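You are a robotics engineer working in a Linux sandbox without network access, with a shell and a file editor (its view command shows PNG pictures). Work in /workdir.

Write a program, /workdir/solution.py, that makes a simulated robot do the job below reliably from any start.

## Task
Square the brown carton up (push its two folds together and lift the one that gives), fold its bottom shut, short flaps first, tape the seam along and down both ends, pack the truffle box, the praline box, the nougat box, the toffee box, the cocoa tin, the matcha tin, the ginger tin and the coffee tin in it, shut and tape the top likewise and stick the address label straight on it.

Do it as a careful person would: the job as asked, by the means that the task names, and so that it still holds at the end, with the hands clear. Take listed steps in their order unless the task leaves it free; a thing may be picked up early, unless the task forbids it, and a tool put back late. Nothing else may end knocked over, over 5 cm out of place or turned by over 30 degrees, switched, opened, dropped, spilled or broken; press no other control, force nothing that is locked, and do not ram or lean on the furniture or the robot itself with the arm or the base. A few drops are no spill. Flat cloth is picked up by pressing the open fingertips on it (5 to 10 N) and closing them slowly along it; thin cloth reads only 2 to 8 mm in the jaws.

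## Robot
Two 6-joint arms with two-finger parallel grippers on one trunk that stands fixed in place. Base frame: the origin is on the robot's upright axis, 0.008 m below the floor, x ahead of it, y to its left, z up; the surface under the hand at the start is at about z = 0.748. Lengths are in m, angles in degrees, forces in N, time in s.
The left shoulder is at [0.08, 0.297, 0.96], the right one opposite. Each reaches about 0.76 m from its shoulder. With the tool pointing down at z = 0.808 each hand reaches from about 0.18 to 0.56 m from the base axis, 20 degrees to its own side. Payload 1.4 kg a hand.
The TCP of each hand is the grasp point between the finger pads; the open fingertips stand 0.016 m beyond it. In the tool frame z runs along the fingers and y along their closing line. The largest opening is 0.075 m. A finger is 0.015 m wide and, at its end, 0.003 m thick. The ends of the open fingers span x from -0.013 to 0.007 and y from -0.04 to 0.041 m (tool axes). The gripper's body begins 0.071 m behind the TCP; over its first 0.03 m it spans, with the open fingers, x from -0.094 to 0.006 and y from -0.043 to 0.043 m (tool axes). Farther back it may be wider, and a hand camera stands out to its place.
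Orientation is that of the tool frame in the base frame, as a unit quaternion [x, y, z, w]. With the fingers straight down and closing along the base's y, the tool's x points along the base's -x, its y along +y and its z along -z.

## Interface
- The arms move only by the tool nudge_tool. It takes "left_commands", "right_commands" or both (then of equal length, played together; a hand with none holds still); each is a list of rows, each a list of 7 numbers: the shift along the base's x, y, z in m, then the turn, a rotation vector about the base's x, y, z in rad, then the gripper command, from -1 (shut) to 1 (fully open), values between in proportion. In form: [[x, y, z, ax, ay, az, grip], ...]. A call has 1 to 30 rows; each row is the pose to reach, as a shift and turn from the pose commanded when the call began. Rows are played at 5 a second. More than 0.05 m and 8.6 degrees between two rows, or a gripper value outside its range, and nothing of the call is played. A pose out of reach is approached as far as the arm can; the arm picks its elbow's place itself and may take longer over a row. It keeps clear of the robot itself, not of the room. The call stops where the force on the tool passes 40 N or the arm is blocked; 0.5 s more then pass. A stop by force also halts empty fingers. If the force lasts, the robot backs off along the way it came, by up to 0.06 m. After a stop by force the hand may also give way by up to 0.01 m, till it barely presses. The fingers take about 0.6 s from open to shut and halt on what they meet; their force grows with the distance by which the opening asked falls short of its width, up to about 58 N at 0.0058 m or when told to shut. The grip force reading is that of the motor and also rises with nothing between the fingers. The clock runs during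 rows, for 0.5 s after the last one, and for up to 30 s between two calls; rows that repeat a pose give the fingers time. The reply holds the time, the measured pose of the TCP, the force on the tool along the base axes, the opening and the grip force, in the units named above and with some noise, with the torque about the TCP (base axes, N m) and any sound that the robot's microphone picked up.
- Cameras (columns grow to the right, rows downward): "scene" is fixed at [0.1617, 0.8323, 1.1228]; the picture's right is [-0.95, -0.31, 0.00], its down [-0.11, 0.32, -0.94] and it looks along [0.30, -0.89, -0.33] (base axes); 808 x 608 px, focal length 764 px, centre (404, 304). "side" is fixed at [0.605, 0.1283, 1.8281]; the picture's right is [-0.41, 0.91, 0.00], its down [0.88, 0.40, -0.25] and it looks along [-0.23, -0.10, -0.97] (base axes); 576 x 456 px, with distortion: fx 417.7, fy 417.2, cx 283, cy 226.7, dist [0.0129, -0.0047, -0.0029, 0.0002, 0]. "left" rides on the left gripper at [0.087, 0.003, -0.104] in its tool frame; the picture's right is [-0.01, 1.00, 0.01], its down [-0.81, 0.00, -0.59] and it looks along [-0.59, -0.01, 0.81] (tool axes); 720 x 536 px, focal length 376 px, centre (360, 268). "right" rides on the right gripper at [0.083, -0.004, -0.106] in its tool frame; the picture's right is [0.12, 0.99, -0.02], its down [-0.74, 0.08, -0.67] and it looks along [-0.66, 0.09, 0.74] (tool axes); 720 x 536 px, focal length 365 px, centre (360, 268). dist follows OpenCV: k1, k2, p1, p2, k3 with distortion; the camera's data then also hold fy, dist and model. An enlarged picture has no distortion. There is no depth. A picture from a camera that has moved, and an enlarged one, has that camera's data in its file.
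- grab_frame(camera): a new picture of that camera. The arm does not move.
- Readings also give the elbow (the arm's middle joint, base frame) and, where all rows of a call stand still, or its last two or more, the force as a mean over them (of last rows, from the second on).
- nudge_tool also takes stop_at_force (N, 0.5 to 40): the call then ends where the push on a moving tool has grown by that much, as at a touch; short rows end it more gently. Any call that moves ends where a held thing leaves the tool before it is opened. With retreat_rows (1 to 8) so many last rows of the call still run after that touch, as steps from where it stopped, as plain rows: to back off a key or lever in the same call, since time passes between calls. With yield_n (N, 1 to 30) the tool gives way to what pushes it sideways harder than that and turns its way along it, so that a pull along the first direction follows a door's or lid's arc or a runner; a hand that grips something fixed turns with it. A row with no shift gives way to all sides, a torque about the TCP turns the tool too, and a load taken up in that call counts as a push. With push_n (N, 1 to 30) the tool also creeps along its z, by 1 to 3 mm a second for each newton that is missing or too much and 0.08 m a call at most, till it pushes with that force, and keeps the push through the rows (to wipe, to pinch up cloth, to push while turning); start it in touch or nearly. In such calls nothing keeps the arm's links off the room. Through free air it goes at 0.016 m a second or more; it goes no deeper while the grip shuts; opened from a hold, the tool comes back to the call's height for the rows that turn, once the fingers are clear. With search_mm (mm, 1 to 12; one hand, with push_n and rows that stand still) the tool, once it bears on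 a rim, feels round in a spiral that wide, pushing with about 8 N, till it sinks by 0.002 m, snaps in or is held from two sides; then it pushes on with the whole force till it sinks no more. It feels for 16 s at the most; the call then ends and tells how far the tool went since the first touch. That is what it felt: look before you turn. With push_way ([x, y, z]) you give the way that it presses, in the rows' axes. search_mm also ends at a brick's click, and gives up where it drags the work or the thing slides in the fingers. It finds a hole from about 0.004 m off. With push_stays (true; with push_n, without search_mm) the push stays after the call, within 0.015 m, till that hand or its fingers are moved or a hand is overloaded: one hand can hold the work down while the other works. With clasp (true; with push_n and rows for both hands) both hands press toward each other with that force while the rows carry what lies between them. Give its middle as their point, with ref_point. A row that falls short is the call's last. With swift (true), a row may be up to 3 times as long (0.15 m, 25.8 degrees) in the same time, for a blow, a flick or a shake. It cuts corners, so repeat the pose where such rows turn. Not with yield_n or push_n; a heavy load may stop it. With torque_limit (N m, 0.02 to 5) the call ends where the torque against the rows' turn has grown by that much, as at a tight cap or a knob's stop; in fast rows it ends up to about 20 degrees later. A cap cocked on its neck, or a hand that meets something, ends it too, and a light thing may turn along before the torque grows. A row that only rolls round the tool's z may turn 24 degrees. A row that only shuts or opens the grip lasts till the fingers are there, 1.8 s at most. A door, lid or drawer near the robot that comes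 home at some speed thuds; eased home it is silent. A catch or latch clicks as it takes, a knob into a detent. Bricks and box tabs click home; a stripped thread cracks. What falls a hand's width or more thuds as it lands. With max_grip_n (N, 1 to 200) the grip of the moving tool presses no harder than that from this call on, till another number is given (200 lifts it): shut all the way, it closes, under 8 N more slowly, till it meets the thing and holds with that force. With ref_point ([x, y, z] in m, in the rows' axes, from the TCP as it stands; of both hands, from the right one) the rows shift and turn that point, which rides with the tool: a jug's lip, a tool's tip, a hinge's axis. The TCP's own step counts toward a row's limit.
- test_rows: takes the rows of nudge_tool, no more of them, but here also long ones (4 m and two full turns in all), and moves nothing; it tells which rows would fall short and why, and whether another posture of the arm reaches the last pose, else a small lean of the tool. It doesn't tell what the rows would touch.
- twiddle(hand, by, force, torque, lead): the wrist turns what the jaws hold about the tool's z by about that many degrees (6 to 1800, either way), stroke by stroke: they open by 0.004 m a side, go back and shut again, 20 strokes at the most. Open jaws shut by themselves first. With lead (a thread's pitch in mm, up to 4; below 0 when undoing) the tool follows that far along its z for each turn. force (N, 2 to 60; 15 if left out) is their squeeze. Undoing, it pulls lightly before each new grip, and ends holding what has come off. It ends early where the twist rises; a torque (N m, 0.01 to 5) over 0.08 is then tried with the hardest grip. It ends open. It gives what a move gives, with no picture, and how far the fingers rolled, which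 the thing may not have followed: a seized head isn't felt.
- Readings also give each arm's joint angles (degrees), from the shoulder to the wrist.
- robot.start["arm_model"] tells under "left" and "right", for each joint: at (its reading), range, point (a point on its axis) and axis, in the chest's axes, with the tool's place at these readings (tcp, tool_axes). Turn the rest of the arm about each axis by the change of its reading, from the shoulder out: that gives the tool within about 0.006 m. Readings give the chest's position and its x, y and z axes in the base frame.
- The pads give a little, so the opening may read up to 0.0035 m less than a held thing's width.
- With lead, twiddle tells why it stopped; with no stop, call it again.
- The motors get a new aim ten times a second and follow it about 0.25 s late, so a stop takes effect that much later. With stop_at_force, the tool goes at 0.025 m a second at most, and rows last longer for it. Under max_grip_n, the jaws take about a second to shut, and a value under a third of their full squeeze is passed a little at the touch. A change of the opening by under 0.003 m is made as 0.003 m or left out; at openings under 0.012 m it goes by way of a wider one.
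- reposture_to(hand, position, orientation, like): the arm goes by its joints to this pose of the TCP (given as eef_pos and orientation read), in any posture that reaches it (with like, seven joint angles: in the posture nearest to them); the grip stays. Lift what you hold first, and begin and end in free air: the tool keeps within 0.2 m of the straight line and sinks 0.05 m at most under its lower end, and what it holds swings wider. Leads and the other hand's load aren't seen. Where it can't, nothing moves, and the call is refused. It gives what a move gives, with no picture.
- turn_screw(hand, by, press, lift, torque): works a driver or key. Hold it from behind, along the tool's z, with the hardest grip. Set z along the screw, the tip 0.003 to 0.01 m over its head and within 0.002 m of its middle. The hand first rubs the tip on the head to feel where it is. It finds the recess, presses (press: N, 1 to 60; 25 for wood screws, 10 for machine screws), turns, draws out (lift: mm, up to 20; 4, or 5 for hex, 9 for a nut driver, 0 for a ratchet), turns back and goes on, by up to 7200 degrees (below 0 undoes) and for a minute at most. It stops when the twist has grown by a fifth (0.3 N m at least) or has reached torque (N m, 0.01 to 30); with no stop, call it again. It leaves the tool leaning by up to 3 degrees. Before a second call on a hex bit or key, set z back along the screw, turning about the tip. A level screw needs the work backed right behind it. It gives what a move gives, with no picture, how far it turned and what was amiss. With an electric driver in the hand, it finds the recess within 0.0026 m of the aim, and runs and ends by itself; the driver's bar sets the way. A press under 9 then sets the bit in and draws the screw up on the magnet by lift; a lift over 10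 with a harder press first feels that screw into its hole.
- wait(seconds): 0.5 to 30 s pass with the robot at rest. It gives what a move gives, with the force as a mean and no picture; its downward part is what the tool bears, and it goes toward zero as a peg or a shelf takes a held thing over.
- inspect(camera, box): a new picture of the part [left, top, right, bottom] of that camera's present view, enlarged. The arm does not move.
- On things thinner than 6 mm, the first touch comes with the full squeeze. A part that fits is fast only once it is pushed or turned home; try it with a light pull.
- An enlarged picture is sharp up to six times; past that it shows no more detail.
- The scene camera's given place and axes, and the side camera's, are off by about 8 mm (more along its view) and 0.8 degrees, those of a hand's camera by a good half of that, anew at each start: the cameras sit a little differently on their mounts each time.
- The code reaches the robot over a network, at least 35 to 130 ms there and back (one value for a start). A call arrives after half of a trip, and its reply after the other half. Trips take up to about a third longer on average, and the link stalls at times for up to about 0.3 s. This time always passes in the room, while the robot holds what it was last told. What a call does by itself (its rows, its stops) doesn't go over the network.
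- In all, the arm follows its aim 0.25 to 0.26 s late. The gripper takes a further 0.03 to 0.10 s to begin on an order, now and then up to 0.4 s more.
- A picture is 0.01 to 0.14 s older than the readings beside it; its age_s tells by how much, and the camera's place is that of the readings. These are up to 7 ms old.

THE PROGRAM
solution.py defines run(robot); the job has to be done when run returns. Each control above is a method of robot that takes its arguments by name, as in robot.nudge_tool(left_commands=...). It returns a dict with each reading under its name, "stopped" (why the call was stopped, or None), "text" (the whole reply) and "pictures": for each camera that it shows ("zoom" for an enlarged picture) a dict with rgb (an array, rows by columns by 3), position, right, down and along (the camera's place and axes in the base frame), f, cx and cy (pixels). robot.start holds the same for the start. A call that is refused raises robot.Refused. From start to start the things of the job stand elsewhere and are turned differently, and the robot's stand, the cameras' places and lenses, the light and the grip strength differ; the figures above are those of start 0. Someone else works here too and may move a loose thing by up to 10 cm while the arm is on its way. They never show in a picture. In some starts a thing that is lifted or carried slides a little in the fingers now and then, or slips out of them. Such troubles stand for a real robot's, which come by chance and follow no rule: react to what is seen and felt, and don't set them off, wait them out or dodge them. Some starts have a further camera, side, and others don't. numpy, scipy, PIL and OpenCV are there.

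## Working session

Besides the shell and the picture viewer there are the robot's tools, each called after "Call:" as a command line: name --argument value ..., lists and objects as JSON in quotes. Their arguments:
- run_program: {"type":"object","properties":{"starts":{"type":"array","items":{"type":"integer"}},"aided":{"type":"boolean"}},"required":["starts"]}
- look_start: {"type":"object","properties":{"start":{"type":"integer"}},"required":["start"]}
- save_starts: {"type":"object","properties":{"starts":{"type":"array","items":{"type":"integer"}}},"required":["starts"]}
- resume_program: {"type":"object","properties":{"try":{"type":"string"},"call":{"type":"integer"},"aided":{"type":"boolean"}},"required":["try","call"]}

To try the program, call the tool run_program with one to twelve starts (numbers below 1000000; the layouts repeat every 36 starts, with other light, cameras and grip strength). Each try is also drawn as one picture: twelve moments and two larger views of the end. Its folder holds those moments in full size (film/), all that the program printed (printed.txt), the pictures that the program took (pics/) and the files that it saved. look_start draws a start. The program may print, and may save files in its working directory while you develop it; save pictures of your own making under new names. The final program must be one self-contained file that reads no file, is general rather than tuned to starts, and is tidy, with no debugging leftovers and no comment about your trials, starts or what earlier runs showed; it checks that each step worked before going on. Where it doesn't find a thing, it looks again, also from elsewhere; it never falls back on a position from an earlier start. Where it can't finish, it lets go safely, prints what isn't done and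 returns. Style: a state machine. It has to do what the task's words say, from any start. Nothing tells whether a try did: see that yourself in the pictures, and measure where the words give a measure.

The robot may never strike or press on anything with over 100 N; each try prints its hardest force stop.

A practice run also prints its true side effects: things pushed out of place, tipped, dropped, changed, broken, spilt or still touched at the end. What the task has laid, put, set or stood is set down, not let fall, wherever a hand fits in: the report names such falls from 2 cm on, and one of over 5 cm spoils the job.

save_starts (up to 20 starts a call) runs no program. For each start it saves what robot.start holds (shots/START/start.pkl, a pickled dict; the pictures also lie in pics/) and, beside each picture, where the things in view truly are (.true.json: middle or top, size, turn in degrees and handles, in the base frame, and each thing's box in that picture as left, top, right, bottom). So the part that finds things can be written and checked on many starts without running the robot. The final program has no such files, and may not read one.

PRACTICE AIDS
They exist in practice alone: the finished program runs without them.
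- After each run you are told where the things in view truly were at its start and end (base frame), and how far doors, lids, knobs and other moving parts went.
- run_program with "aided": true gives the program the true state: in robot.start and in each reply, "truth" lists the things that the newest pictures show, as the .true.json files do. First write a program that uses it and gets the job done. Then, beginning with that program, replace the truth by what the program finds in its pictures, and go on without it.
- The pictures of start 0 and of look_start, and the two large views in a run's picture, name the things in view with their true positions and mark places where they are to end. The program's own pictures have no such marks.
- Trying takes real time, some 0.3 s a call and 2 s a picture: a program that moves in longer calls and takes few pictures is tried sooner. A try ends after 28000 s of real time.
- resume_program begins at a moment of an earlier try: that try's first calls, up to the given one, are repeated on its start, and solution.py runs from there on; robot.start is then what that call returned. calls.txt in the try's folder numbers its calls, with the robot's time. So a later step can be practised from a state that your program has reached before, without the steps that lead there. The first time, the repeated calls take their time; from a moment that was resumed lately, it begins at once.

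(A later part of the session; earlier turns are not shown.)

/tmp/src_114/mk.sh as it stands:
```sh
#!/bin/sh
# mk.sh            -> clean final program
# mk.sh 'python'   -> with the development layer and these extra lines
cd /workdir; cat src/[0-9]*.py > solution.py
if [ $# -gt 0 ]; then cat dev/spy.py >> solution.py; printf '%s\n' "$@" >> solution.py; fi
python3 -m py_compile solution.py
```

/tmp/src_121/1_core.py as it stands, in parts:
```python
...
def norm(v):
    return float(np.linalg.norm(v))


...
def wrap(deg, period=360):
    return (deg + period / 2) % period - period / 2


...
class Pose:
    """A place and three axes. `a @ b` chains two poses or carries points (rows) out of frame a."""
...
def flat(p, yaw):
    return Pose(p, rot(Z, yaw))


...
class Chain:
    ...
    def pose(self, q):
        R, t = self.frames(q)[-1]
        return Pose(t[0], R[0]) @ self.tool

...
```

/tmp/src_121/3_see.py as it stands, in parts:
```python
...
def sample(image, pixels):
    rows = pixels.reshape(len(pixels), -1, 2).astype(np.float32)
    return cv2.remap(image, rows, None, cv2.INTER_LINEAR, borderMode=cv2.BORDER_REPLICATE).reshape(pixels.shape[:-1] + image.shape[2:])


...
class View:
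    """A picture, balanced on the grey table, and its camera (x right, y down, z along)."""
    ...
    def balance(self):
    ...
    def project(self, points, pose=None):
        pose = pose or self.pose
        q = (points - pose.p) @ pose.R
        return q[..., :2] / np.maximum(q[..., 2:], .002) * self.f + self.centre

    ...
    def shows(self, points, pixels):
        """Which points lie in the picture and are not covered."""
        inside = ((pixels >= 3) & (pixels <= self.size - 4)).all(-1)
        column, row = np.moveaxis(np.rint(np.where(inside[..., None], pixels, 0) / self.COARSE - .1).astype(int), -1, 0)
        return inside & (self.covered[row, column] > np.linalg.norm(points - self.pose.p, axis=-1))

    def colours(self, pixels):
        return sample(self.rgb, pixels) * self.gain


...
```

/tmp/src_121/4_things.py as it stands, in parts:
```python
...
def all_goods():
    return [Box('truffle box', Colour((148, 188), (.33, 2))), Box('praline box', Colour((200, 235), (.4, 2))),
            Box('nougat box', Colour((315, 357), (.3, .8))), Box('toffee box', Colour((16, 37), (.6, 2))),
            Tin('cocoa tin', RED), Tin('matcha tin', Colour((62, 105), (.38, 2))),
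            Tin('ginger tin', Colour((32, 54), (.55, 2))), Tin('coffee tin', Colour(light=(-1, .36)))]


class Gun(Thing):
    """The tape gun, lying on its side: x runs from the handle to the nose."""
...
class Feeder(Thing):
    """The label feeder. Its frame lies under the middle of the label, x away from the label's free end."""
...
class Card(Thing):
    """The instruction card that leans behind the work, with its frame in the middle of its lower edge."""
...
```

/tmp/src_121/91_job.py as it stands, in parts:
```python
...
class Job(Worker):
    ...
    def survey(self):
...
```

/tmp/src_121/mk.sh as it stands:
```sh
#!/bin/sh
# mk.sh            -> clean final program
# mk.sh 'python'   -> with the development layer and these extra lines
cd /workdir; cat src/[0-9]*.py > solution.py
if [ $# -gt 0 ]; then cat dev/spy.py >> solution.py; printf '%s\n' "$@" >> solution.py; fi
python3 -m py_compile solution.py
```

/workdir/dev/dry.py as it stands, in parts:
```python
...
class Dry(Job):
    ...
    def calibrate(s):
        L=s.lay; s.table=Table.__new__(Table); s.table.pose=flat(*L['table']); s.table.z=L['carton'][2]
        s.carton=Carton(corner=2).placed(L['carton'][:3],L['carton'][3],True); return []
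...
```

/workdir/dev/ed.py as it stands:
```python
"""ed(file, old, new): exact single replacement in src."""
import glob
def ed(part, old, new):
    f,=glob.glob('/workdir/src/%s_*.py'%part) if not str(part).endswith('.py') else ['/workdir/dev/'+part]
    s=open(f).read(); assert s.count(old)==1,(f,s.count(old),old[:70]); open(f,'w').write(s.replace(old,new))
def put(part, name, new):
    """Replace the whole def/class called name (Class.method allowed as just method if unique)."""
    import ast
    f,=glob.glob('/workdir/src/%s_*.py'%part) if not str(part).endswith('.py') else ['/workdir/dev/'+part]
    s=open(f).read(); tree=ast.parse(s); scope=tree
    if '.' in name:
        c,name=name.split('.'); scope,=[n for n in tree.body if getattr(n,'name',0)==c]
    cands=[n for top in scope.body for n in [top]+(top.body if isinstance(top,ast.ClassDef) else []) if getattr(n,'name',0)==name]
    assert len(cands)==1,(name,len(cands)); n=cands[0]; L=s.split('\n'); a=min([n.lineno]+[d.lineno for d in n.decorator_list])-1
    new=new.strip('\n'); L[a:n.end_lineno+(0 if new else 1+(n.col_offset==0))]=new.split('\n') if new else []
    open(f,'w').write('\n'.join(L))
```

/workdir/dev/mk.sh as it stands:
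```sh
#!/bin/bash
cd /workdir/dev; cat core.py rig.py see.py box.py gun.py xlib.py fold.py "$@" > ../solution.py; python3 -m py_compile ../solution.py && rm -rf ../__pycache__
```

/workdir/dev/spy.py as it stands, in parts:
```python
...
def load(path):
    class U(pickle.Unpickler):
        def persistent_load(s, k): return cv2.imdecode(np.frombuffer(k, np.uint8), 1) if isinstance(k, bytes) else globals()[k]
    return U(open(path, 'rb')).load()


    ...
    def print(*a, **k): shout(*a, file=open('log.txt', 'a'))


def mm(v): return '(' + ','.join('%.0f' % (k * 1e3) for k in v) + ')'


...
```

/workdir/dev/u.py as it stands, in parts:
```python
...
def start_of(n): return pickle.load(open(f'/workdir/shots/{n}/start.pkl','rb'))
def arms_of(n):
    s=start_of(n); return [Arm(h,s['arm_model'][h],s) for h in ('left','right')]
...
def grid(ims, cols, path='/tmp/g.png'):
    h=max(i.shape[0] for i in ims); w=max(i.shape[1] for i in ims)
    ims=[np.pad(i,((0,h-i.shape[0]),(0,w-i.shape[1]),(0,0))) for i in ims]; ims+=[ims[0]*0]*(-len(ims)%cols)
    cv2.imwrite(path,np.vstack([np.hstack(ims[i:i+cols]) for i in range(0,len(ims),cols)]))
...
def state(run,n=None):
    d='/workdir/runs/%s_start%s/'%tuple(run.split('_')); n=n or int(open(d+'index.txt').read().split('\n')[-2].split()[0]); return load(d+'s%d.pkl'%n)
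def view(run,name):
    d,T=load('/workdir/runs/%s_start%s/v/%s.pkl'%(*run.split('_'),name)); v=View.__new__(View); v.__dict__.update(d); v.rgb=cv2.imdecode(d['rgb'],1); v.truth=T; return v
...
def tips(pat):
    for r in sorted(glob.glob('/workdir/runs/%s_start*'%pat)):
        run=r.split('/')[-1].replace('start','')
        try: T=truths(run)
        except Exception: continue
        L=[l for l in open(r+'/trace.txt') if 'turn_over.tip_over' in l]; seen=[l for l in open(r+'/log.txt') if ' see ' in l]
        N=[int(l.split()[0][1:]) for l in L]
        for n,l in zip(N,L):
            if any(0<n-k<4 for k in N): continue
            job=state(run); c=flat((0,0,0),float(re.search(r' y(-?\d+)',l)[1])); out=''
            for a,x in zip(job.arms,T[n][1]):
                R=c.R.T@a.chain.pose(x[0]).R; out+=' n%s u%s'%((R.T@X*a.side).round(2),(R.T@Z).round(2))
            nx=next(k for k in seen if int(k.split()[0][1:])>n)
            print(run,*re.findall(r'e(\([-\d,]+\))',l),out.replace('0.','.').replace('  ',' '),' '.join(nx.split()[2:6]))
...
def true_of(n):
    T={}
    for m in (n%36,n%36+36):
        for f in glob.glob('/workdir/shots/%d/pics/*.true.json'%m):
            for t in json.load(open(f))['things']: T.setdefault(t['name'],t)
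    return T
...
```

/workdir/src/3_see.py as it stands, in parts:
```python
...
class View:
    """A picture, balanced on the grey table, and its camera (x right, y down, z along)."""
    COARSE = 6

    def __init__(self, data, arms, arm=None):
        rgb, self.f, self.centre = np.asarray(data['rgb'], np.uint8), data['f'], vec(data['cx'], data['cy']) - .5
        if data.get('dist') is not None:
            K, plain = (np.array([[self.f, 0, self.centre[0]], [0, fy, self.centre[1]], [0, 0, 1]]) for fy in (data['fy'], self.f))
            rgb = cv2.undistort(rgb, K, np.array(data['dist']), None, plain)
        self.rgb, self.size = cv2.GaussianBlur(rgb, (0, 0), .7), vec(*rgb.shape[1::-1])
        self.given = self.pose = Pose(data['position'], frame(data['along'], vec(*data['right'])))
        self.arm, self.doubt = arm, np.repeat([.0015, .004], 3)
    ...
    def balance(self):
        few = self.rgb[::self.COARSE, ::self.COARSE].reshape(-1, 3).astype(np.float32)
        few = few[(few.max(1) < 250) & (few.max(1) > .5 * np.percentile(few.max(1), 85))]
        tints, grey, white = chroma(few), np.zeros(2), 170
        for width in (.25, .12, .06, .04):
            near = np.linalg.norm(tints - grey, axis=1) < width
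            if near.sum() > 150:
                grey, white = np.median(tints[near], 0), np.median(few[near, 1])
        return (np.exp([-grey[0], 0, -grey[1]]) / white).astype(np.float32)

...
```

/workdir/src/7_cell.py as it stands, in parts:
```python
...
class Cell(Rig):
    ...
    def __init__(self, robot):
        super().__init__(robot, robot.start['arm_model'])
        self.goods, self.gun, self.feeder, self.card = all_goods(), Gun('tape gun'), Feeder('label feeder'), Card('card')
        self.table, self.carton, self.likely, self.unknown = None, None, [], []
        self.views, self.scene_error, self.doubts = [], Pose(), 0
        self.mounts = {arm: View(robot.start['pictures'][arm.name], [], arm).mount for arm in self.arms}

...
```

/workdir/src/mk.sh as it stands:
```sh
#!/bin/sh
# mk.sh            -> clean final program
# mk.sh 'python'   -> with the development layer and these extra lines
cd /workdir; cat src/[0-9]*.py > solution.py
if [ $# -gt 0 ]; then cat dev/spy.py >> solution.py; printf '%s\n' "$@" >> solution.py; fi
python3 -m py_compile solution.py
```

View /tmp/g.png

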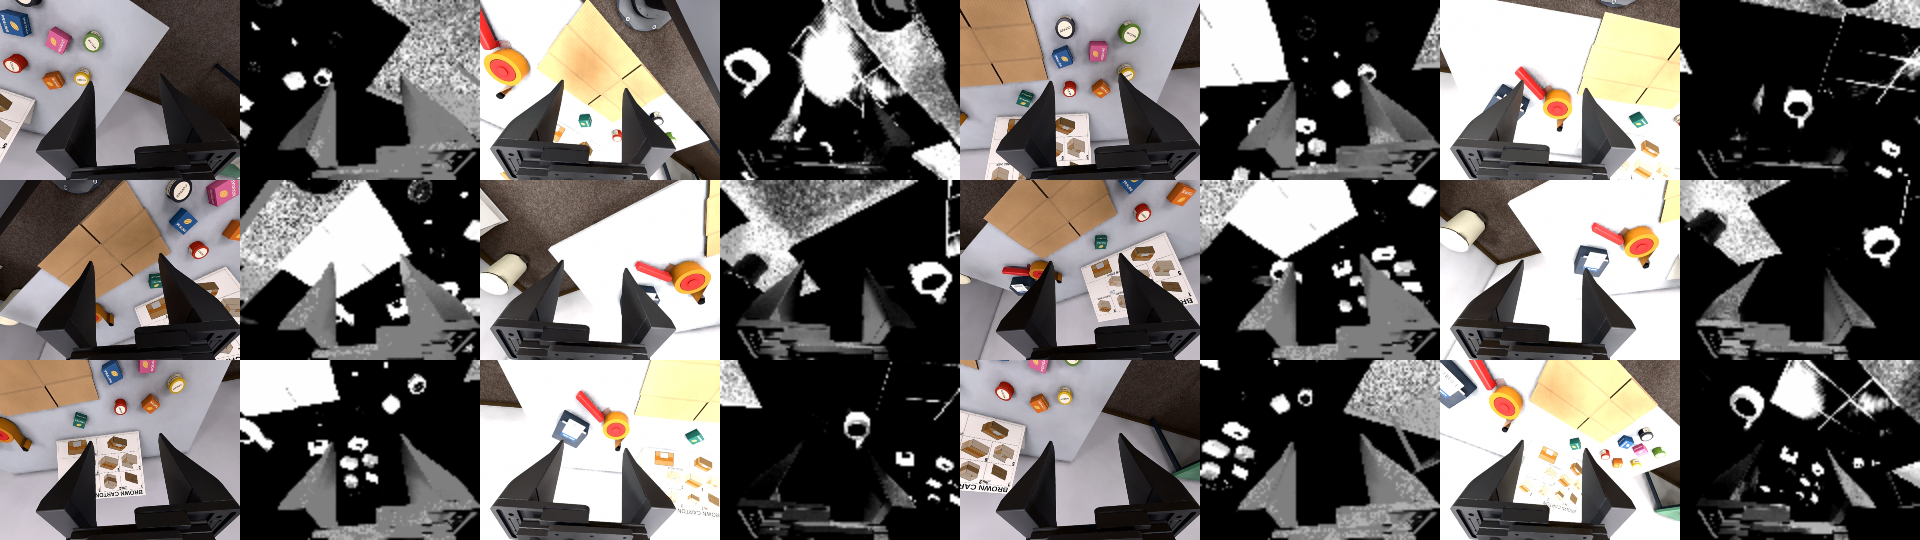

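```bash
cd /workdir; ls shots | wc -l; dev/q <<'E'
from u import *
for pat in ('114','116','121','123'):
  for d in sorted(glob.glob('/workdir/runs/%s_start*'%pat)):
    run=d.split('/')[-1].replace('_start','_'); out=[]
    for k in ('5l','6r','19s'):
        try: v=view(run,k)
        except Exception: continue
        g=v.rgb[:300,:,1] if k!='19s' else v.rgb[...,1]
        out.append('%d/%d%%'%(np.percentile(g,75),(v.rgb.max(2)>250).mean()*100))
    print(run[4:],*out,end=' | ')
E
ls runs/123_start404/pics | head -5
```

```text
54
18 110/0% 133/0% 164/0% | 19 134/0% 147/0% 166/1% | 20 124/0% 121/0% 132/0% | 21 194/2% 175/1% 154/0% | 22 176/0% 170/0% 184/0% | 23 152/0% 158/9% 151/0% | 24 146/0% 157/0% 139/0% | 25 136/0% 162/1% 150/0% | 26 134/0% 140/0% 137/0% | 27 175/2% 178/2% 149/0% | 28 131/0% 128/0% 142/0% | 29 138/0% 138/1% 154/0% | 30 140/0% 195/5% 180/0% | 31 134/0% 159/6% 154/0% | 32 175/4% 155/0% 169/1% | 33 207/5% 200/1% 164/0% | 34 135/0% 144/1% 124/0% | 35 165/0% 187/2% 145/0% | 370 196/0% 175/0% 181/5% | 375 149/0% 156/0% 157/0% | 378 173/0% 168/0% 152/0% | 379 169/2% 144/0% 145/0% | 384 210/5% 203/4% 198/2% | 385 151/0% 151/0% 135/0% | 386 123/0% 251/17% 138/0% | 387 123/0% 148/0% 121/0% | 389 141/0% 135/0% 118/0% | 391 135/0% 144/0% 130/0% | 393 167/0% 148/0% 184/0% | 395 138/0% 129/0% 137/0% | 396 108/0% 147/1% 138/0% | 397 181/0% 167/1% 163/1% | 398 187/1% 194/0% 175/0% | 399 157/0% 145/1% 153/0% | 400 138/0% 170/0% 143/0% | 401 162/0% 157/0% 151/0% | 402 142/0% 158/0% 130/0% | 403 114/0% 147/0% 158/0% | 404 180/1% 255/65% 162/0% | 405 136/0% 150/0% 141/0% | 407 146/0% 167/0% 126/0% | 408 153/0% 153/0% 160/0% | 000_left.json
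000_left.png
000_right.json
000_right.png
000_scene.json
```

Call:
save_starts --starts '[404,80,116,152,188,224,260,296]'

```text
shots/404: start.pkl, pics/000_scene.true.json, pics/000_right.true.json, pics/000_left.true.json, pics/000_side.true.json
shots/80: start.pkl, pics/000_scene.true.json, pics/000_right.true.json, pics/000_left.true.json, pics/000_side.true.json
shots/116: start.pkl, pics/000_scene.true.json, pics/000_right.true.json, pics/000_left.true.json, pics/000_side.true.json
shots/152: start.pkl, pics/000_scene.true.json, pics/000_right.true.json, pics/000_left.true.json, pics/000_side.true.json
shots/188: start.pkl, pics/000_scene.true.json, pics/000_right.true.json, pics/000_left.true.json, pics/000_side.true.json
shots/224: start.pkl, pics/000_scene.true.json, pics/000_right.true.json, pics/000_left.true.json, pics/000_side.true.json
shots/260: start.pkl, pics/000_scene.true.json, pics/000_right.true.json, pics/000_left.true.json, pics/000_side.true.json
shots/296: start.pkl, pics/000_scene.true.json, pics/000_right.true.json, pics/000_left.true.json, pics/000_side.true.json
```

```bash
cd /workdir; dev/q <<'E'
from u import *
ims=[]
for n in (404,8,44,80,116,152,188,224,260,296):
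    S=start_of(n)
    for k in ('left','right'):
        im=np.ascontiguousarray(cv2.resize(np.asarray(S['pictures'][k]['rgb'],np.uint8),(240,180))[:,:,::-1]); cv2.putText(im,'%d %s m%d'%(n,k[0],im.mean()),(3,14),0,.5,(0,255,255),1); ims.append(im)
for r in ('121_start386','121_start384'):
    for k in ('left','right'):
        im=cv2.resize(cv2.imread('/workdir/runs/%s/pics/000_%s.png'%(r,k)),(240,180)); cv2.putText(im,'%s %s m%d'%(r[-3:],k[0],im.mean()),(3,14),0,.5,(0,255,255),1); ims.append(im)
grid(ims,8)
print([k for k in S['pictures']['left'] if k!='rgb'])
E
```

```text
['position', 'right', 'down', 'along', 'f', 'cx', 'cy', 'age_s']
```

View /tmp/g.png

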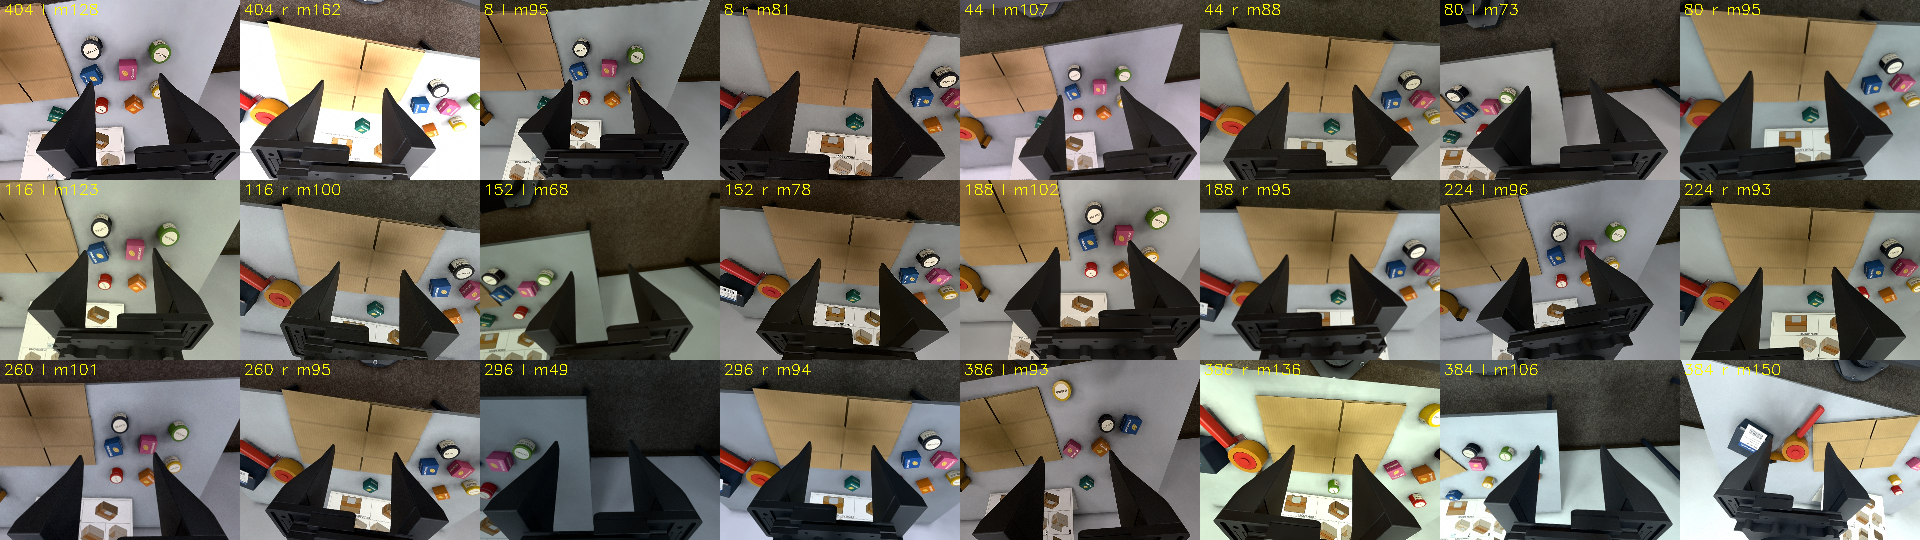

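Call:
save_starts --starts '[500,501,502,503,504,505,506,507,508,509,510,511,512,513,514,515,516,517,518,519]'

```text
shots/500: start.pkl, pics/000_scene.true.json, pics/000_right.true.json, pics/000_left.true.json, pics/000_side.true.json
shots/501: start.pkl, pics/000_scene.true.json, pics/000_right.true.json, pics/000_left.true.json, pics/000_side.true.json
shots/502: start.pkl, pics/000_scene.true.json, pics/000_right.true.json, pics/000_left.true.json, pics/000_side.true.json
shots/503: start.pkl, pics/000_scene.true.json, pics/000_right.true.json, pics/000_left.true.json, pics/000_side.true.json
shots/504: start.pkl, pics/000_scene.true.json, pics/000_right.true.json, pics/000_left.true.json, pics/000_side.true.json
shots/505: start.pkl, pics/000_scene.true.json, pics/000_right.true.json, pics/000_left.true.json, pics/000_side.true.json
shots/506: start.pkl, pics/000_scene.true.json, pics/000_right.true.json, pics/000_left.true.json, pics/000_side.true.json
shots/507: start.pkl, pics/000_scene.true.json, pics/000_right.true.json, pics/000_left.true.json, pics/000_side.true.json
shots/508: start.pkl, pics/000_scene.true.json, pics/000_right.true.json, pics/000_left.true.json, pics/000_side.true.json
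shots/509: start.pkl, pics/000_scene.true.json, pics/000_right.true.json, pics/000_left.true.json, pics/000_side.true.json
shots/510: start.pkl, pics/000_scene.true.json, pics/000_right.true.json, pics/000_left.true.json, pics/000_side.true.json
shots/511: start.pkl, pics/000_scene.true.json, pics/000_right.true.json, pics/000_left.true.json, pics/000_side.true.json
shots/512: start.pkl, pics/000_scene.true.json, pics/000_right.true.json, pics/000_left.true.json, pics/000_side.true.json
shots/513: start.pkl, pics/000_scene.true.json, pics/000_right.true.json, pics/000_left.true.json, pics/000_side.true.json
shots/514: start.pkl, pics/000_scene.true.json, pics/000_right.true.json, pics/000_left.true.json, pics/000_side.true.json
shots/515: start.pkl, pics/000_scene.true.json, pics/000_right.true.json, pics/000_left.true.json, pics/000_side.true.json
shots/516: start.pkl, pics/000_scene.true.json, pics/000_right.true.json, pics/000_left.true.json, pics/000_side.true.json
shots/517: start.pkl, pics/000_scene.true.json, pics/000_right.true.json, pics/000_left.true.json, pics/000_side.true.json
shots/518: start.pkl, pics/000_scene.true.json, pics/000_right.true.json, pics/000_left.true.json, pics/000_side.true.json
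shots/519: start.pkl, pics/000_scene.true.json, pics/000_right.true.json, pics/000_left.true.json, pics/000_side.true.json
```

Call:
save_starts --starts '[520,521,522,523,524,525,526,527,528,529,530,531,532,533,534,535,536,537,538,539]'

```text
shots/520: start.pkl, pics/000_scene.true.json, pics/000_right.true.json, pics/000_left.true.json, pics/000_side.true.json
shots/521: start.pkl, pics/000_scene.true.json, pics/000_right.true.json, pics/000_left.true.json, pics/000_side.true.json
shots/522: start.pkl, pics/000_scene.true.json, pics/000_right.true.json, pics/000_left.true.json, pics/000_side.true.json
shots/523: start.pkl, pics/000_scene.true.json, pics/000_right.true.json, pics/000_left.true.json, pics/000_side.true.json
shots/524: start.pkl, pics/000_scene.true.json, pics/000_right.true.json, pics/000_left.true.json, pics/000_side.true.json
shots/525: start.pkl, pics/000_scene.true.json, pics/000_right.true.json, pics/000_left.true.json, pics/000_side.true.json
shots/526: start.pkl, pics/000_scene.true.json, pics/000_right.true.json, pics/000_left.true.json, pics/000_side.true.json
shots/527: start.pkl, pics/000_scene.true.json, pics/000_right.true.json, pics/000_left.true.json, pics/000_side.true.json
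shots/528: start.pkl, pics/000_scene.true.json, pics/000_right.true.json, pics/000_left.true.json, pics/000_side.true.json
shots/529: start.pkl, pics/000_scene.true.json, pics/000_right.true.json, pics/000_left.true.json, pics/000_side.true.json
shots/530: start.pkl, pics/000_scene.true.json, pics/000_right.true.json, pics/000_left.true.json, pics/000_side.true.json
shots/531: start.pkl, pics/000_scene.true.json, pics/000_right.true.json, pics/000_left.true.json, pics/000_side.true.json
shots/532: start.pkl, pics/000_scene.true.json, pics/000_right.true.json, pics/000_left.true.json, pics/000_side.true.json
shots/533: start.pkl, pics/000_scene.true.json, pics/000_right.true.json, pics/000_left.true.json, pics/000_side.true.json
shots/534: start.pkl, pics/000_scene.true.json, pics/000_right.true.json, pics/000_left.true.json, pics/000_side.true.json
shots/535: start.pkl, pics/000_scene.true.json, pics/000_right.true.json, pics/000_left.true.json, pics/000_side.true.json
shots/536: start.pkl, pics/000_scene.true.json, pics/000_right.true.json, pics/000_left.true.json, pics/000_side.true.json
shots/537: start.pkl, pics/000_scene.true.json, pics/000_right.true.json, pics/000_left.true.json, pics/000_side.true.json
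shots/538: start.pkl, pics/000_scene.true.json, pics/000_right.true.json, pics/000_left.true.json, pics/000_side.true.json
shots/539: start.pkl, pics/000_scene.true.json, pics/000_right.true.json, pics/000_left.true.json, pics/000_side.true.json
```

Call:
save_starts --starts '[540,541,542,543,544,545,546,547,548,549,550,551,552,553,554,555,556,557,558,559]'

```text
shots/540: start.pkl, pics/000_scene.true.json, pics/000_right.true.json, pics/000_left.true.json, pics/000_side.true.json
shots/541: start.pkl, pics/000_scene.true.json, pics/000_right.true.json, pics/000_left.true.json, pics/000_side.true.json
shots/542: start.pkl, pics/000_scene.true.json, pics/000_right.true.json, pics/000_left.true.json, pics/000_side.true.json
shots/543: start.pkl, pics/000_scene.true.json, pics/000_right.true.json, pics/000_left.true.json, pics/000_side.true.json
shots/544: start.pkl, pics/000_scene.true.json, pics/000_right.true.json, pics/000_left.true.json, pics/000_side.true.json
shots/545: start.pkl, pics/000_scene.true.json, pics/000_right.true.json, pics/000_left.true.json, pics/000_side.true.json
shots/546: start.pkl, pics/000_scene.true.json, pics/000_right.true.json, pics/000_left.true.json, pics/000_side.true.json
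shots/547: start.pkl, pics/000_scene.true.json, pics/000_right.true.json, pics/000_left.true.json, pics/000_side.true.json
shots/548: start.pkl, pics/000_scene.true.json, pics/000_right.true.json, pics/000_left.true.json, pics/000_side.true.json
shots/549: start.pkl, pics/000_scene.true.json, pics/000_right.true.json, pics/000_left.true.json, pics/000_side.true.json
shots/550: start.pkl, pics/000_scene.true.json, pics/000_right.true.json, pics/000_left.true.json, pics/000_side.true.json
shots/551: start.pkl, pics/000_scene.true.json, pics/000_right.true.json, pics/000_left.true.json, pics/000_side.true.json
shots/552: start.pkl, pics/000_scene.true.json, pics/000_right.true.json, pics/000_left.true.json, pics/000_side.true.json
shots/553: start.pkl, pics/000_scene.true.json, pics/000_right.true.json, pics/000_left.true.json, pics/000_side.true.json
shots/554: start.pkl, pics/000_scene.true.json, pics/000_right.true.json, pics/000_left.true.json, pics/000_side.true.json
shots/555: start.pkl, pics/000_scene.true.json, pics/000_right.true.json, pics/000_left.true.json, pics/000_side.true.json
shots/556: start.pkl, pics/000_scene.true.json, pics/000_right.true.json, pics/000_left.true.json, pics/000_side.true.json
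shots/557: start.pkl, pics/000_scene.true.json, pics/000_right.true.json, pics/000_left.true.json, pics/000_side.true.json
shots/558: start.pkl, pics/000_scene.true.json, pics/000_right.true.json, pics/000_left.true.json, pics/000_side.true.json
shots/559: start.pkl, pics/000_scene.true.json, pics/000_right.true.json, pics/000_left.true.json, pics/000_side.true.json
```

Call:
save_starts --starts '[560,561,562,563,564,565,566,567,568,569,570,571,572,573,574,575,576,577,578,579]'

```text
shots/560: start.pkl, pics/000_scene.true.json, pics/000_right.true.json, pics/000_left.true.json, pics/000_side.true.json
shots/561: start.pkl, pics/000_scene.true.json, pics/000_right.true.json, pics/000_left.true.json, pics/000_side.true.json
shots/562: start.pkl, pics/000_scene.true.json, pics/000_right.true.json, pics/000_left.true.json, pics/000_side.true.json
shots/563: start.pkl, pics/000_scene.true.json, pics/000_right.true.json, pics/000_left.true.json, pics/000_side.true.json
shots/564: start.pkl, pics/000_scene.true.json, pics/000_right.true.json, pics/000_left.true.json, pics/000_side.true.json
shots/565: start.pkl, pics/000_scene.true.json, pics/000_right.true.json, pics/000_left.true.json, pics/000_side.true.json
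shots/566: start.pkl, pics/000_scene.true.json, pics/000_right.true.json, pics/000_left.true.json, pics/000_side.true.json
shots/567: start.pkl, pics/000_scene.true.json, pics/000_right.true.json, pics/000_left.true.json, pics/000_side.true.json
shots/568: start.pkl, pics/000_scene.true.json, pics/000_right.true.json, pics/000_left.true.json, pics/000_side.true.json
shots/569: start.pkl, pics/000_scene.true.json, pics/000_right.true.json, pics/000_left.true.json, pics/000_side.true.json
shots/570: start.pkl, pics/000_scene.true.json, pics/000_right.true.json, pics/000_left.true.json, pics/000_side.true.json
shots/571: start.pkl, pics/000_scene.true.json, pics/000_right.true.json, pics/000_left.true.json, pics/000_side.true.json
shots/572: start.pkl, pics/000_scene.true.json, pics/000_right.true.json, pics/000_left.true.json, pics/000_side.true.json
shots/573: start.pkl, pics/000_scene.true.json, pics/000_right.true.json, pics/000_left.true.json, pics/000_side.true.json
shots/574: start.pkl, pics/000_scene.true.json, pics/000_right.true.json, pics/000_left.true.json, pics/000_side.true.json
shots/575: start.pkl, pics/000_scene.true.json, pics/000_right.true.json, pics/000_left.true.json, pics/000_side.true.json
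shots/576: start.pkl, pics/000_scene.true.json, pics/000_right.true.json, pics/000_left.true.json, pics/000_side.true.json
shots/577: start.pkl, pics/000_scene.true.json, pics/000_right.true.json, pics/000_left.true.json, pics/000_side.true.json
shots/578: start.pkl, pics/000_scene.true.json, pics/000_right.true.json, pics/000_left.true.json, pics/000_side.true.json
shots/579: start.pkl, pics/000_scene.true.json, pics/000_right.true.json, pics/000_left.true.json, pics/000_side.true.json
```

```bash
cd /workdir; cat > dev/expo.py <<'E'
from u import *
def table_level(n):
    S=start_of(n); L=pickle.load(open('/workdir/dev/layouts.pkl','rb'))[n%36]; T=flat(*L['table']); out={}
    P=T@np.array([(x,y,0) for x in np.arange(.03,.5,.02) for y in np.arange(-1.25,-.02,.02)])
    arms=arms_of(n)
    for k,a in (('left',arms[0]),('right',arms[1]),('scene',None)):
        v=View(S['pictures'][k],arms,a); px=v.project(P); s=v.shows(P,px)
        if s.sum()<20: continue
        c=sample(v.rgb,px[s]).astype(float); c=c[c.max(1)-c.min(1)<.3*c.max(1)]
        out[k]=np.median(c,0) if len(c) else np.zeros(3)
    return out
E
dev/q <<'E'
from expo import *
R=[(c[1],n,k,c.astype(int).tolist()) for n in sorted(map(int,os.listdir('/workdir/shots'))) for k,c in table_level(n).items()]
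R.sort(); print(len(R),np.percentile([r[0] for r in R],(1,5,25,50,75,95,99)))
print([r[1:] for r in R[:12]]); print([r[1:] for r in R[-16:]])
t=np.array([np.log((np.array(r[3])+1)/(r[3][1]+1)) for r in R]); print(t.min(0),t.max(0),t.std(0))
i=np.argsort(-np.abs(t[:,0]-t[:,2]))[:6]; print([R[k][1:] for k in i])
E
```

```text
426 [104.75 113.   129.   144.   159.   182.75 198.  ]
[(296, 'left', [84, 95, 102]), (39, 'right', [94, 97, 95]), (572, 'scene', [94, 99, 101]), (535, 'scene', [105, 103, 113]), (34, 'scene', [100, 104, 100]), (4, 'scene', [108, 107, 116]), (572, 'left', [94, 107, 110]), (508, 'right', [110, 109, 113]), (519, 'scene', [106, 109, 114]), (504, 'right', [95, 109, 107]), (501, 'scene', [102, 110, 114]), (508, 'left', [106, 110, 109])]
[(513, 'left', [176, 188, 191]), (21, 'left', [167, 190, 181]), (579, 'left', [178, 190, 198]), (2, 'left', [180, 190, 184]), (533, 'left', [185, 191, 185]), (563, 'left', [190, 191, 191]), (500, 'scene', [171, 192, 188]), (578, 'left', [194, 193, 194]), (512, 'left', [191, 196, 177]), (520, 'right', [198, 197, 196]), (6, 'right', [190, 198, 200]), (560, 'right', [189, 198, 217]), (577, 'right', [200, 202, 176]), (15, 'left', [200, 207, 210]), (568, 'right', [220, 218, 193]), (404, 'right', [254, 254, 254])]
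[-0.158  0.    -0.153] [0.166 0.    0.197] [0.054 0.    0.054]
[(574, 'right', [116, 136, 148]), (558, 'left', [140, 146, 178]), (45, 'right', [111, 124, 141]), (509, 'scene', [102, 112, 126]), (517, 'scene', [123, 137, 151]), (188, 'scene', [157, 133, 128])]
```

```bash
cd /workdir; grep -n "likeness\|\.gain\|colours(\|WHITE\|CREAM\|DARK\|NAVY\|AMBER\|RED\b" src/*.py | cut -c1-220; grep -n "def offsets" -A32 src/3_see.py; grep -n "def bare_spots" -A26 src/90_work.py
```

```text
src/3_see.py:21:    def likeness(self, rgb):
src/3_see.py:32:BROWN, RED, AMBER = Colour((20, 52), (.22, 2)), Colour((-8, 16), (.55, 2)), Colour((24, 44), (.58, 2))
src/3_see.py:33:NAVY, DARK = Colour((195, 235), (.12, 2), (-1, .8)), Colour(light=(-1, .55))
src/3_see.py:34:WHITE, CREAM = Colour(None, (-1, .15), (1.1, 9)), Colour(None, (-1, .3), (1.1, 9))
src/3_see.py:52:        self.gain, self.covered = self.balance(), self.cover(arms)
src/3_see.py:101:    def colours(self, pixels):
src/3_see.py:102:        return sample(self.rgb, pixels) * self.gain
src/3_see.py:117:        total, count = total + colour.likeness(view.colours(pixels)) * seen, count + seen
src/3_see.py:238:        rgb, response = view.colours(lines), np.zeros(lines.shape[:2], np.float32)
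src/3_see.py:242:            response[mine] = cv2.filter2D(colour.likeness(rgb[mine]), -1, kernel) * 2 - .7
src/3_see.py:245:            band = view.colours(lines[fluted][:, :, None] + across * np.linspace(-.006, .006, 13)[:, None])
src/3_see.py:247:            ripple = np.abs(np.diff(light, axis=2)).mean(2) / (light.mean(2) + .1) * (BROWN.likeness(band.mean(2)) > -.2)
src/3_see.py:300:            seen, inside, alike = view.covered[::2, ::2] > np.minimum(far, 2), np.isfinite(far), colour.likeness(view.colours(pixels))
src/4_things.py:10:        dark, w = votes(views, DARK, height), self.WIDTH
src/4_things.py:88:        return sum(np.clip(view.colours(view.project(points)).std(0).max() / .08, 0, 2) - 1 for view in seen)
src/4_things.py:106:        lid, body = votes_at(CREAM, self.HEIGHT), votes_at(self.colour, self.HEIGHT - .007)
src/4_things.py:112:        return [body] if self.lying else [body, Solid(pose, disc(0, 0, .018, 16), .037, .0372, CREAM)]
src/4_things.py:121:            Tin('cocoa tin', RED), Tin('matcha tin', Colour((62, 105), (.38, 2))),
src/4_things.py:136:        red, amber, handle = votes_at(RED, .052), votes_at(AMBER, .045), votes_at(RED, .03)
src/4_things.py:141:        return [Solid(pose, self.ROLL, .003, .052, AMBER), Solid(pose, self.HUB, .052, .0525, RED),
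src/4_things.py:142:                Solid(pose, self.HANDLE, .0125, .043, RED), Solid(pose, oblong(.08, .154, -.064, -.02), 0, .056)]
src/4_things.py:155:        white, navy = votes_at(WHITE, self.HEIGHT), votes_at(NAVY, self.HEIGHT - .005)
src/4_things.py:161:        return Label('').solids(pose + Z * self.HEIGHT) + [Solid(pose, oblong(-.025, .092, -.06, .06), 0, self.HEIGHT - .002, DARK)]
src/4_things.py:173:        return [Solid(pose, oblong(-.05, .031, -.0325, .0325), 0, .0003, WHITE)]
src/4_things.py:181:        cream = votes_at(CREAM, 0)
src/4_things.py:187:        return [Solid(pose @ Pose(R=rot(Y, -60)), oblong(0, .3, -.21, .21), 0, .001, CREAM)]
src/90_work.py:354:                    before, middle, behind = np.log(view.colours(pixels).reshape(3, 3, 3).mean(1) + .035)
233:    def offsets(self, reach):
234-        """How far along each normal the picture has that edge, and how plainly (0 to 1)."""
235-        view, fluted, span = self.view, self.fluted, int(np.clip(reach / 2, 3, 8))
236-        steps = np.arange(-reach - span - 1, reach + span + 2)
237-        lines = self.pixels[:, None] + self.normals[:, None] * steps[:, None]
238-        rgb, response = view.colours(lines), np.zeros(lines.shape[:2], np.float32)
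239-        kernel = np.sign(np.arange(span, -span - 1, -1.))[None] / (2 * span)
240-        for colour in {self.solids[k].colour for k in set(self.owners[~fluted])}:
241-            mine = np.array([s.colour is colour for s in self.solids])[self.owners] & ~fluted
242-            response[mine] = cv2.filter2D(colour.likeness(rgb[mine]), -1, kernel) * 2 - .7
243-        if fluted.any():
244-            across = self.normals[fluted, None, None, ::-1] * (1, -1) * view.f / self.depth[fluted, None, None, None]
245-            band = view.colours(lines[fluted][:, :, None] + across * np.linspace(-.006, .006, 13)[:, None])
246-            light = band.max(-1)
247-            ripple = np.abs(np.diff(light, axis=2)).mean(2) / (light.mean(2) + .1) * (BROWN.likeness(band.mean(2)) > -.2)
248-            response[fluted] = np.tanh(cv2.GaussianBlur(ripple, (0, 1), 1.5) * 6) * 1.3 - .3
249-        i = (response - .3 * (steps / reach) ** 2 - 9 * (np.abs(steps) > reach)).argmax(1)
250-        rows, near = np.arange(len(i))[:, None], np.clip(i[:, None] + np.arange(-2, 3), 1, len(steps) - 2)
251-        slope = np.linalg.norm(np.diff(rgb, axis=1), axis=2)
252-        peak = np.where(fluted[:, None], response[rows, near], (slope[:, 1:] + slope[:, :-1])[rows, near - 1])
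253-        peak = (peak - peak.min(1)[:, None]) ** 2 + 1e-9
254-        return (steps[near] * peak).sum(1) / peak.sum(1), np.clip(response[rows[:, 0], i] * 1.5, 0, 1)
255-
256-
257-class Fit:
258-    """Adjusts a shape's numbers, and each camera within its doubt, until the shape's edges lie on the pictures'."""
259-
260-    def __init__(self, shape, guess, doubt, views, reaches=(28, 18, 12, 8, 5, 4, 3), step=9, cameras=None):
261-        n, cameras = len(guess), cameras or (lambda x: [view.pose for view in views])
262-        start, doubt = np.r_[guess, np.zeros(6 * len(views))], np.concatenate([doubt] + [v.doubt for v in views])
263-        x = start.copy()
264-        for reach in reaches:
265-            solids, poses = shape(x[:n]), cameras(x[:n])
343:    def bare_spots(self):
344-        """At how many places of its course the tape is seen to be missing. The right hand looks round the far end for that."""
345-        carton, arm, end = self.carton, self.right, self.carton.hinge('right')[0]
346-        self.aim_camera(arm, end.p, lambda q: .06 * norm(q - arm.q) - unit(end.inv() @ arm.chain.pose(q) @ self.mounts[arm].p)[0])
347-        views, bare = [view for view in self.views if view.arm] + [self.look(arm)], 0
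348-        for point, normal, least in [(vec(x, 0, BOARD), Z, .17) for x in np.linspace(-.09, .09, 5)] + [
349-                (vec(side * (LONG / 2 + BOARD), 0, z), X * side, least) for side, least in ((1, .09), (-1, .2)) for z in (-.018, -.036)]:
350-            points, contrasts = carton.pose @ (point + np.outer((-.048, -.043, -.038, -.01, 0, .01, .038, .043, .048), Y)), []
351-            for view in views:
352-                pixels = view.project(points)
353-                if unit(view.pose.p - points[4]) @ carton.pose.R @ normal > .35 and view.shows(points, pixels).all():
354-                    before, middle, behind = np.log(view.colours(pixels).reshape(3, 3, 3).mean(1) + .035)
355-                    contrasts.append(min(norm(middle - card) for card in (before, behind, (before + behind) / 2)))
356-            bare += max(contrasts, default=1) < least
357-        return bare
358-
359-    def dab(self, aim, force):
360-        """The left fingertips come down on a point and press."""
361-        self.travel({self.left: aim.pose + Z * .015}, self.blocks(), 0, .012)
362-        self.settle(self.left)
363-        self.go({self.left: [aim.exerting(-Z * 2), aim.exerting(-Z * force)]}, speed=.04, hold=2)
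364-
365-    # turning the carton over
366-
367-    @property
368-    def span(self):
369-        """The way from the right fingertips to the left ones."""
```

```bash
cd /workdir; sed -n 114,124p src/4_things.py; sed -n 148,190p src/4_things.py; dev/q <<'E'
from u import *
v=view('123_404','6r'); 
for name,p in dict(carton=(600,150),table=(200,150),amber=(330,290),red=(265,235),navy=(190,290),floor=(50,10)).items(): print(name,v.rgb[p[1],p[0]])
v=view('123_404','15r')
for name,p in dict(carton=(600,80),amber=(385,205),red=(330,130),navy=(240,225),floor=(30,30)).items(): print(name,v.rgb[p[1],p[0]])
grid([view('123_404',k).rgb[:,:,::-1] for k in ('15r','25r')],2)
E
```

```text
    def blocks(self):
        return [Block(self.body(self.pose) @ flat(Z * .0185, yaw), (.0215, .0125, .0185)) for yaw in (0, 60, 120)]


def all_goods():
    return [Box('truffle box', Colour((148, 188), (.33, 2))), Box('praline box', Colour((200, 235), (.4, 2))),
            Box('nougat box', Colour((315, 357), (.3, .8))), Box('toffee box', Colour((16, 37), (.6, 2))),
            Tin('cocoa tin', RED), Tin('matcha tin', Colour((62, 105), (.38, 2))),
            Tin('ginger tin', Colour((32, 54), (.55, 2))), Tin('coffee tin', Colour(light=(-1, .36)))]




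class Feeder(Thing):
    """The label feeder. Its frame lies under the middle of the label, x away from the label's free end."""
    YAWS, HEIGHT = range(-180, 180, 5), .075

    def probes(self, votes_at):
        white, navy = votes_at(WHITE, self.HEIGHT), votes_at(NAVY, self.HEIGHT - .005)
        rim = [line((0, .047), (.075, .047)), line((.075, .047), (.075, -.047)), line((.075, -.047), (0, -.047))]
        return [(white, filled(oblong(-.045, .025, -.028, .028)), .6), (white, border(oblong(-.06, .04, -.042, .042)), -.4),
                (navy, np.vstack(rim), .6)]

    def solids(self, pose):
        return Label('').solids(pose + Z * self.HEIGHT) + [Solid(pose, oblong(-.025, .092, -.06, .06), 0, self.HEIGHT - .002, DARK)]

    def blocks(self):
        return [Block(self.pose @ Pose((.033, 0, .037)), (.059, .06, .037))]


class Label(Thing):
    """The address label. Its balls are the room that it takes as it hangs from the jaws."""
    WEIGHT, WIDTHS, BALANCE, TURN = 0, (-1, .005), vec(0, 0, 0), 8
    BALLS = np.array([(x, y, z, .014) for x, z in ((0, -.005), (.035, -.02)) for y in (-.02, .02)])

    def solids(self, pose):
        return [Solid(pose, oblong(-.05, .031, -.0325, .0325), 0, .0003, WHITE)]


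class Card(Thing):
    """The instruction card that leans behind the work, with its frame in the middle of its lower edge."""
    YAWS, SURE = range(-40, 41, 2), .5

    def probes(self, votes_at):
        cream = votes_at(CREAM, 0)
        ends = [line((.01, side * .235), (.01, side * .26)) for side in (1, -1)]
        return [(cream, filled(oblong(.01, .04, -.21, .21)), 1), (cream, line((-.012, -.22), (-.012, .22)), -.5),
                (cream, np.vstack(ends), -.3)]

    def solids(self, pose):
        return [Solid(pose @ Pose(R=rot(Y, -60)), oblong(0, .3, -.21, .21), 0, .001, CREAM)]

    def blocks(self):
        return [Block(self.pose @ Pose(R=rot(Y, -60)) @ Pose((.15, 0, -.08)), (.155, .215, .082))]
carton [254 255 191]
table [255 255 254]
amber [240 141  22]
red [254  50  44]
navy [113 112 113]
floor [255 255 255]
carton [254 254 190]
amber [255  93  88]
red [255  60  58]
navy [124 136 156]
floor [95 79 69]
```

View /tmp/g.png

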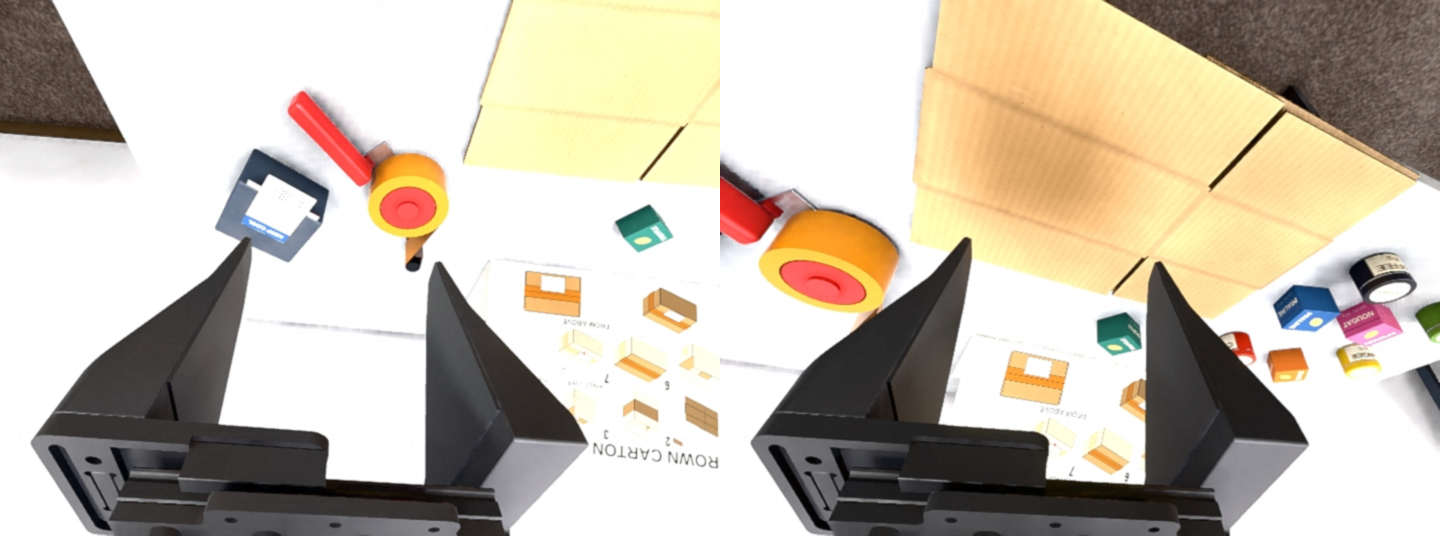

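```bash
cd /workdir; dev/q <<'E'
from ed import *
ed(3,"""        few = self.rgb[::self.COARSE, ::self.COARSE].reshape(-1, 3).astype(np.float32)
        few = few[(few.max(1) < 250) &""","""        few = self.rgb[::self.COARSE, ::self.COARSE].reshape(-1, 3).astype(np.float32)
        if (few.min(1) > self.GLARING).mean() > .15:
            return np.full(3, 1 / 300, np.float32)
        few = few[(few.max(1) < self.GLARING) &""")
ed(3,"    COARSE = 6\n","    COARSE, GLARING = 6, 250\n")
put(3,'View.colours','''    def colours(self, pixels):
        """Balanced colours. Off the picture's scale, red is taken to lead as it does in brown, and grey to be white."""
        rgb = sample(self.rgb, pixels).astype(np.float32)
        red, green, blue = np.moveaxis(rgb, -1, 0)
        glaring = np.minimum(red, np.minimum(green, blue)) > self.GLARING
        np.maximum(red, green + .6 * (green - blue), red, where=red > self.GLARING)
        return np.maximum(rgb * self.gain, glaring[..., None] * np.float32(1.14))
''')
E
src/mk.sh; cat > dev/resurvey.py <<'E'
"""Replay the survey on saved pictures, optionally with another exposure."""
from dry import *
class Replay(Job):
    def __init__(s,run,gains={}):
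        d='/workdir/runs/%s_start%s/'%tuple(run.split('_')); old=state(run,int(open(d+'index.txt').readline().split()[0]))
        s.__dict__.update(old.__dict__); s.old={t.name:t.pose for t in (old.card,old.feeder,old.gun,*old.goods)}; s.old_table=old.table
        s.goods, s.gun, s.feeder, s.card = all_goods(), Gun('tape gun'), Feeder('label feeder'), Card('card')
        s.run_name,s.gains,s.scene_error,s.missing=run,gains,Pose(),[]
        for a in s.arms: a.calibrate(np.zeros(15))
        s.names=sorted((f[:-4] for f in os.listdir(d+'v')),key=lambda k:int(k[:-1]))
    def travel(s,*a,**k): pass
    def search(s,t,*a): s.missing.append(t.name)
    def look(s,arm=None):
        key=arm.name[0] if arm else 's'; k=[k for k in s.names if k[-1]==key][0]; s.names.remove(k); v=view(s.run_name,k); v.arm=arm
        if key in s.gains: v.rgb=np.clip(v.rgb*s.gains[key],0,255).astype(np.uint8)
        v.gain=v.balance(); return v
def resurvey(run,levels={}):
    g={k:l*view(run,{'l':'5l','r':'6r','s':'19s'}[k]).gain[1] for k,l in levels.items()}
    j=Replay(run,g)
    try: j.survey()
    except Trouble as e: print(run,levels,'FAIL',e); return j
    T=j.old if j.old['tape gun'] else {k:flat(t['centre'],t['yaw']) for k,t in true_of(int(run.split('_')[1])).items() if 'centre' in t and 'yaw' in t}
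    out=[]
    for t in (j.card,j.feeder,j.gun,*j.goods):
        o=T.get(t.name)
        if not t.pose: out.append('NO '+t.name)
        elif not o: out.append('%s at %s %.0f'%(t.name,mm(t.pose.p),t.pose.yaw))
        elif norm((t.pose.p-o.p)[:2])>.005 or (not isinstance(t,Good) and abs(wrap(t.pose.yaw-o.yaw))>3): out.append('%s %s %.0f'%(t.name,mm((t.pose.p-o.p)[:2]),wrap(t.pose.yaw-o.yaw)))
    print(run,levels,'table',mm(j.table.pose.p-(j.old_table.pose.p if j.old_table else 0)),round(j.table.pose.yaw),out,flush=True); return j
E
dev/q <<'E'
from resurvey import *
resurvey('123_404')
resurvey('121_386')
for run in ('123_403','123_405'):
    for l in ({},{'r':350},{'l':350},{'r':255},{'l':255},{'s':350},{'l':70},{'r':70}): resurvey(run,l)
E
```

```text
123_404 {} table (245,585,737) 3 ['NO card', 'label feeder at (605,-439,737) -28', 'tape gun at (572,-302,736) 45', 'truffle box (1,-6) 180', 'praline box (2,-6) -0', 'nougat box (2,-6) -90', 'toffee box (0,-7) -179', 'cocoa tin (1,-6) -17', 'matcha tin (2,-5) 113', 'ginger tin (2,-6) 61', 'coffee tin (3,-6) 70']
121_386 {} table (0,0,0) 3 []
123_403 {} table (0,0,0) 0 []
123_403 {'r': 350} table (0,0,0) 0 ['NO card', 'NO label feeder']
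123_403 {'l': 350} table (-5,0,-1) 0 []
123_403 {'r': 255} table (0,0,0) 0 []
123_403 {'l': 255} table (0,0,1) 0 []
123_403 {'s': 350} table (0,0,0) 0 []
123_403 {'l': 70} table (0,0,0) 0 []
123_403 {'r': 70} table (0,0,-0) 0 []
123_405 {} table (0,0,0) -6 []
123_405 {'r': 350} table (0,0,-0) -6 []
123_405 {'l': 350} table (0,0,0) -6 ['NO nougat box']
123_405 {'r': 255} table (0,0,-0) -6 []
123_405 {'l': 255} table (0,0,0) -6 []
123_405 {'s': 350} table (0,0,-0) -6 []
123_405 {'l': 70} table (0,0,-0) -6 []
123_405 {'r': 70} table (0,0,-0) -6 []
```

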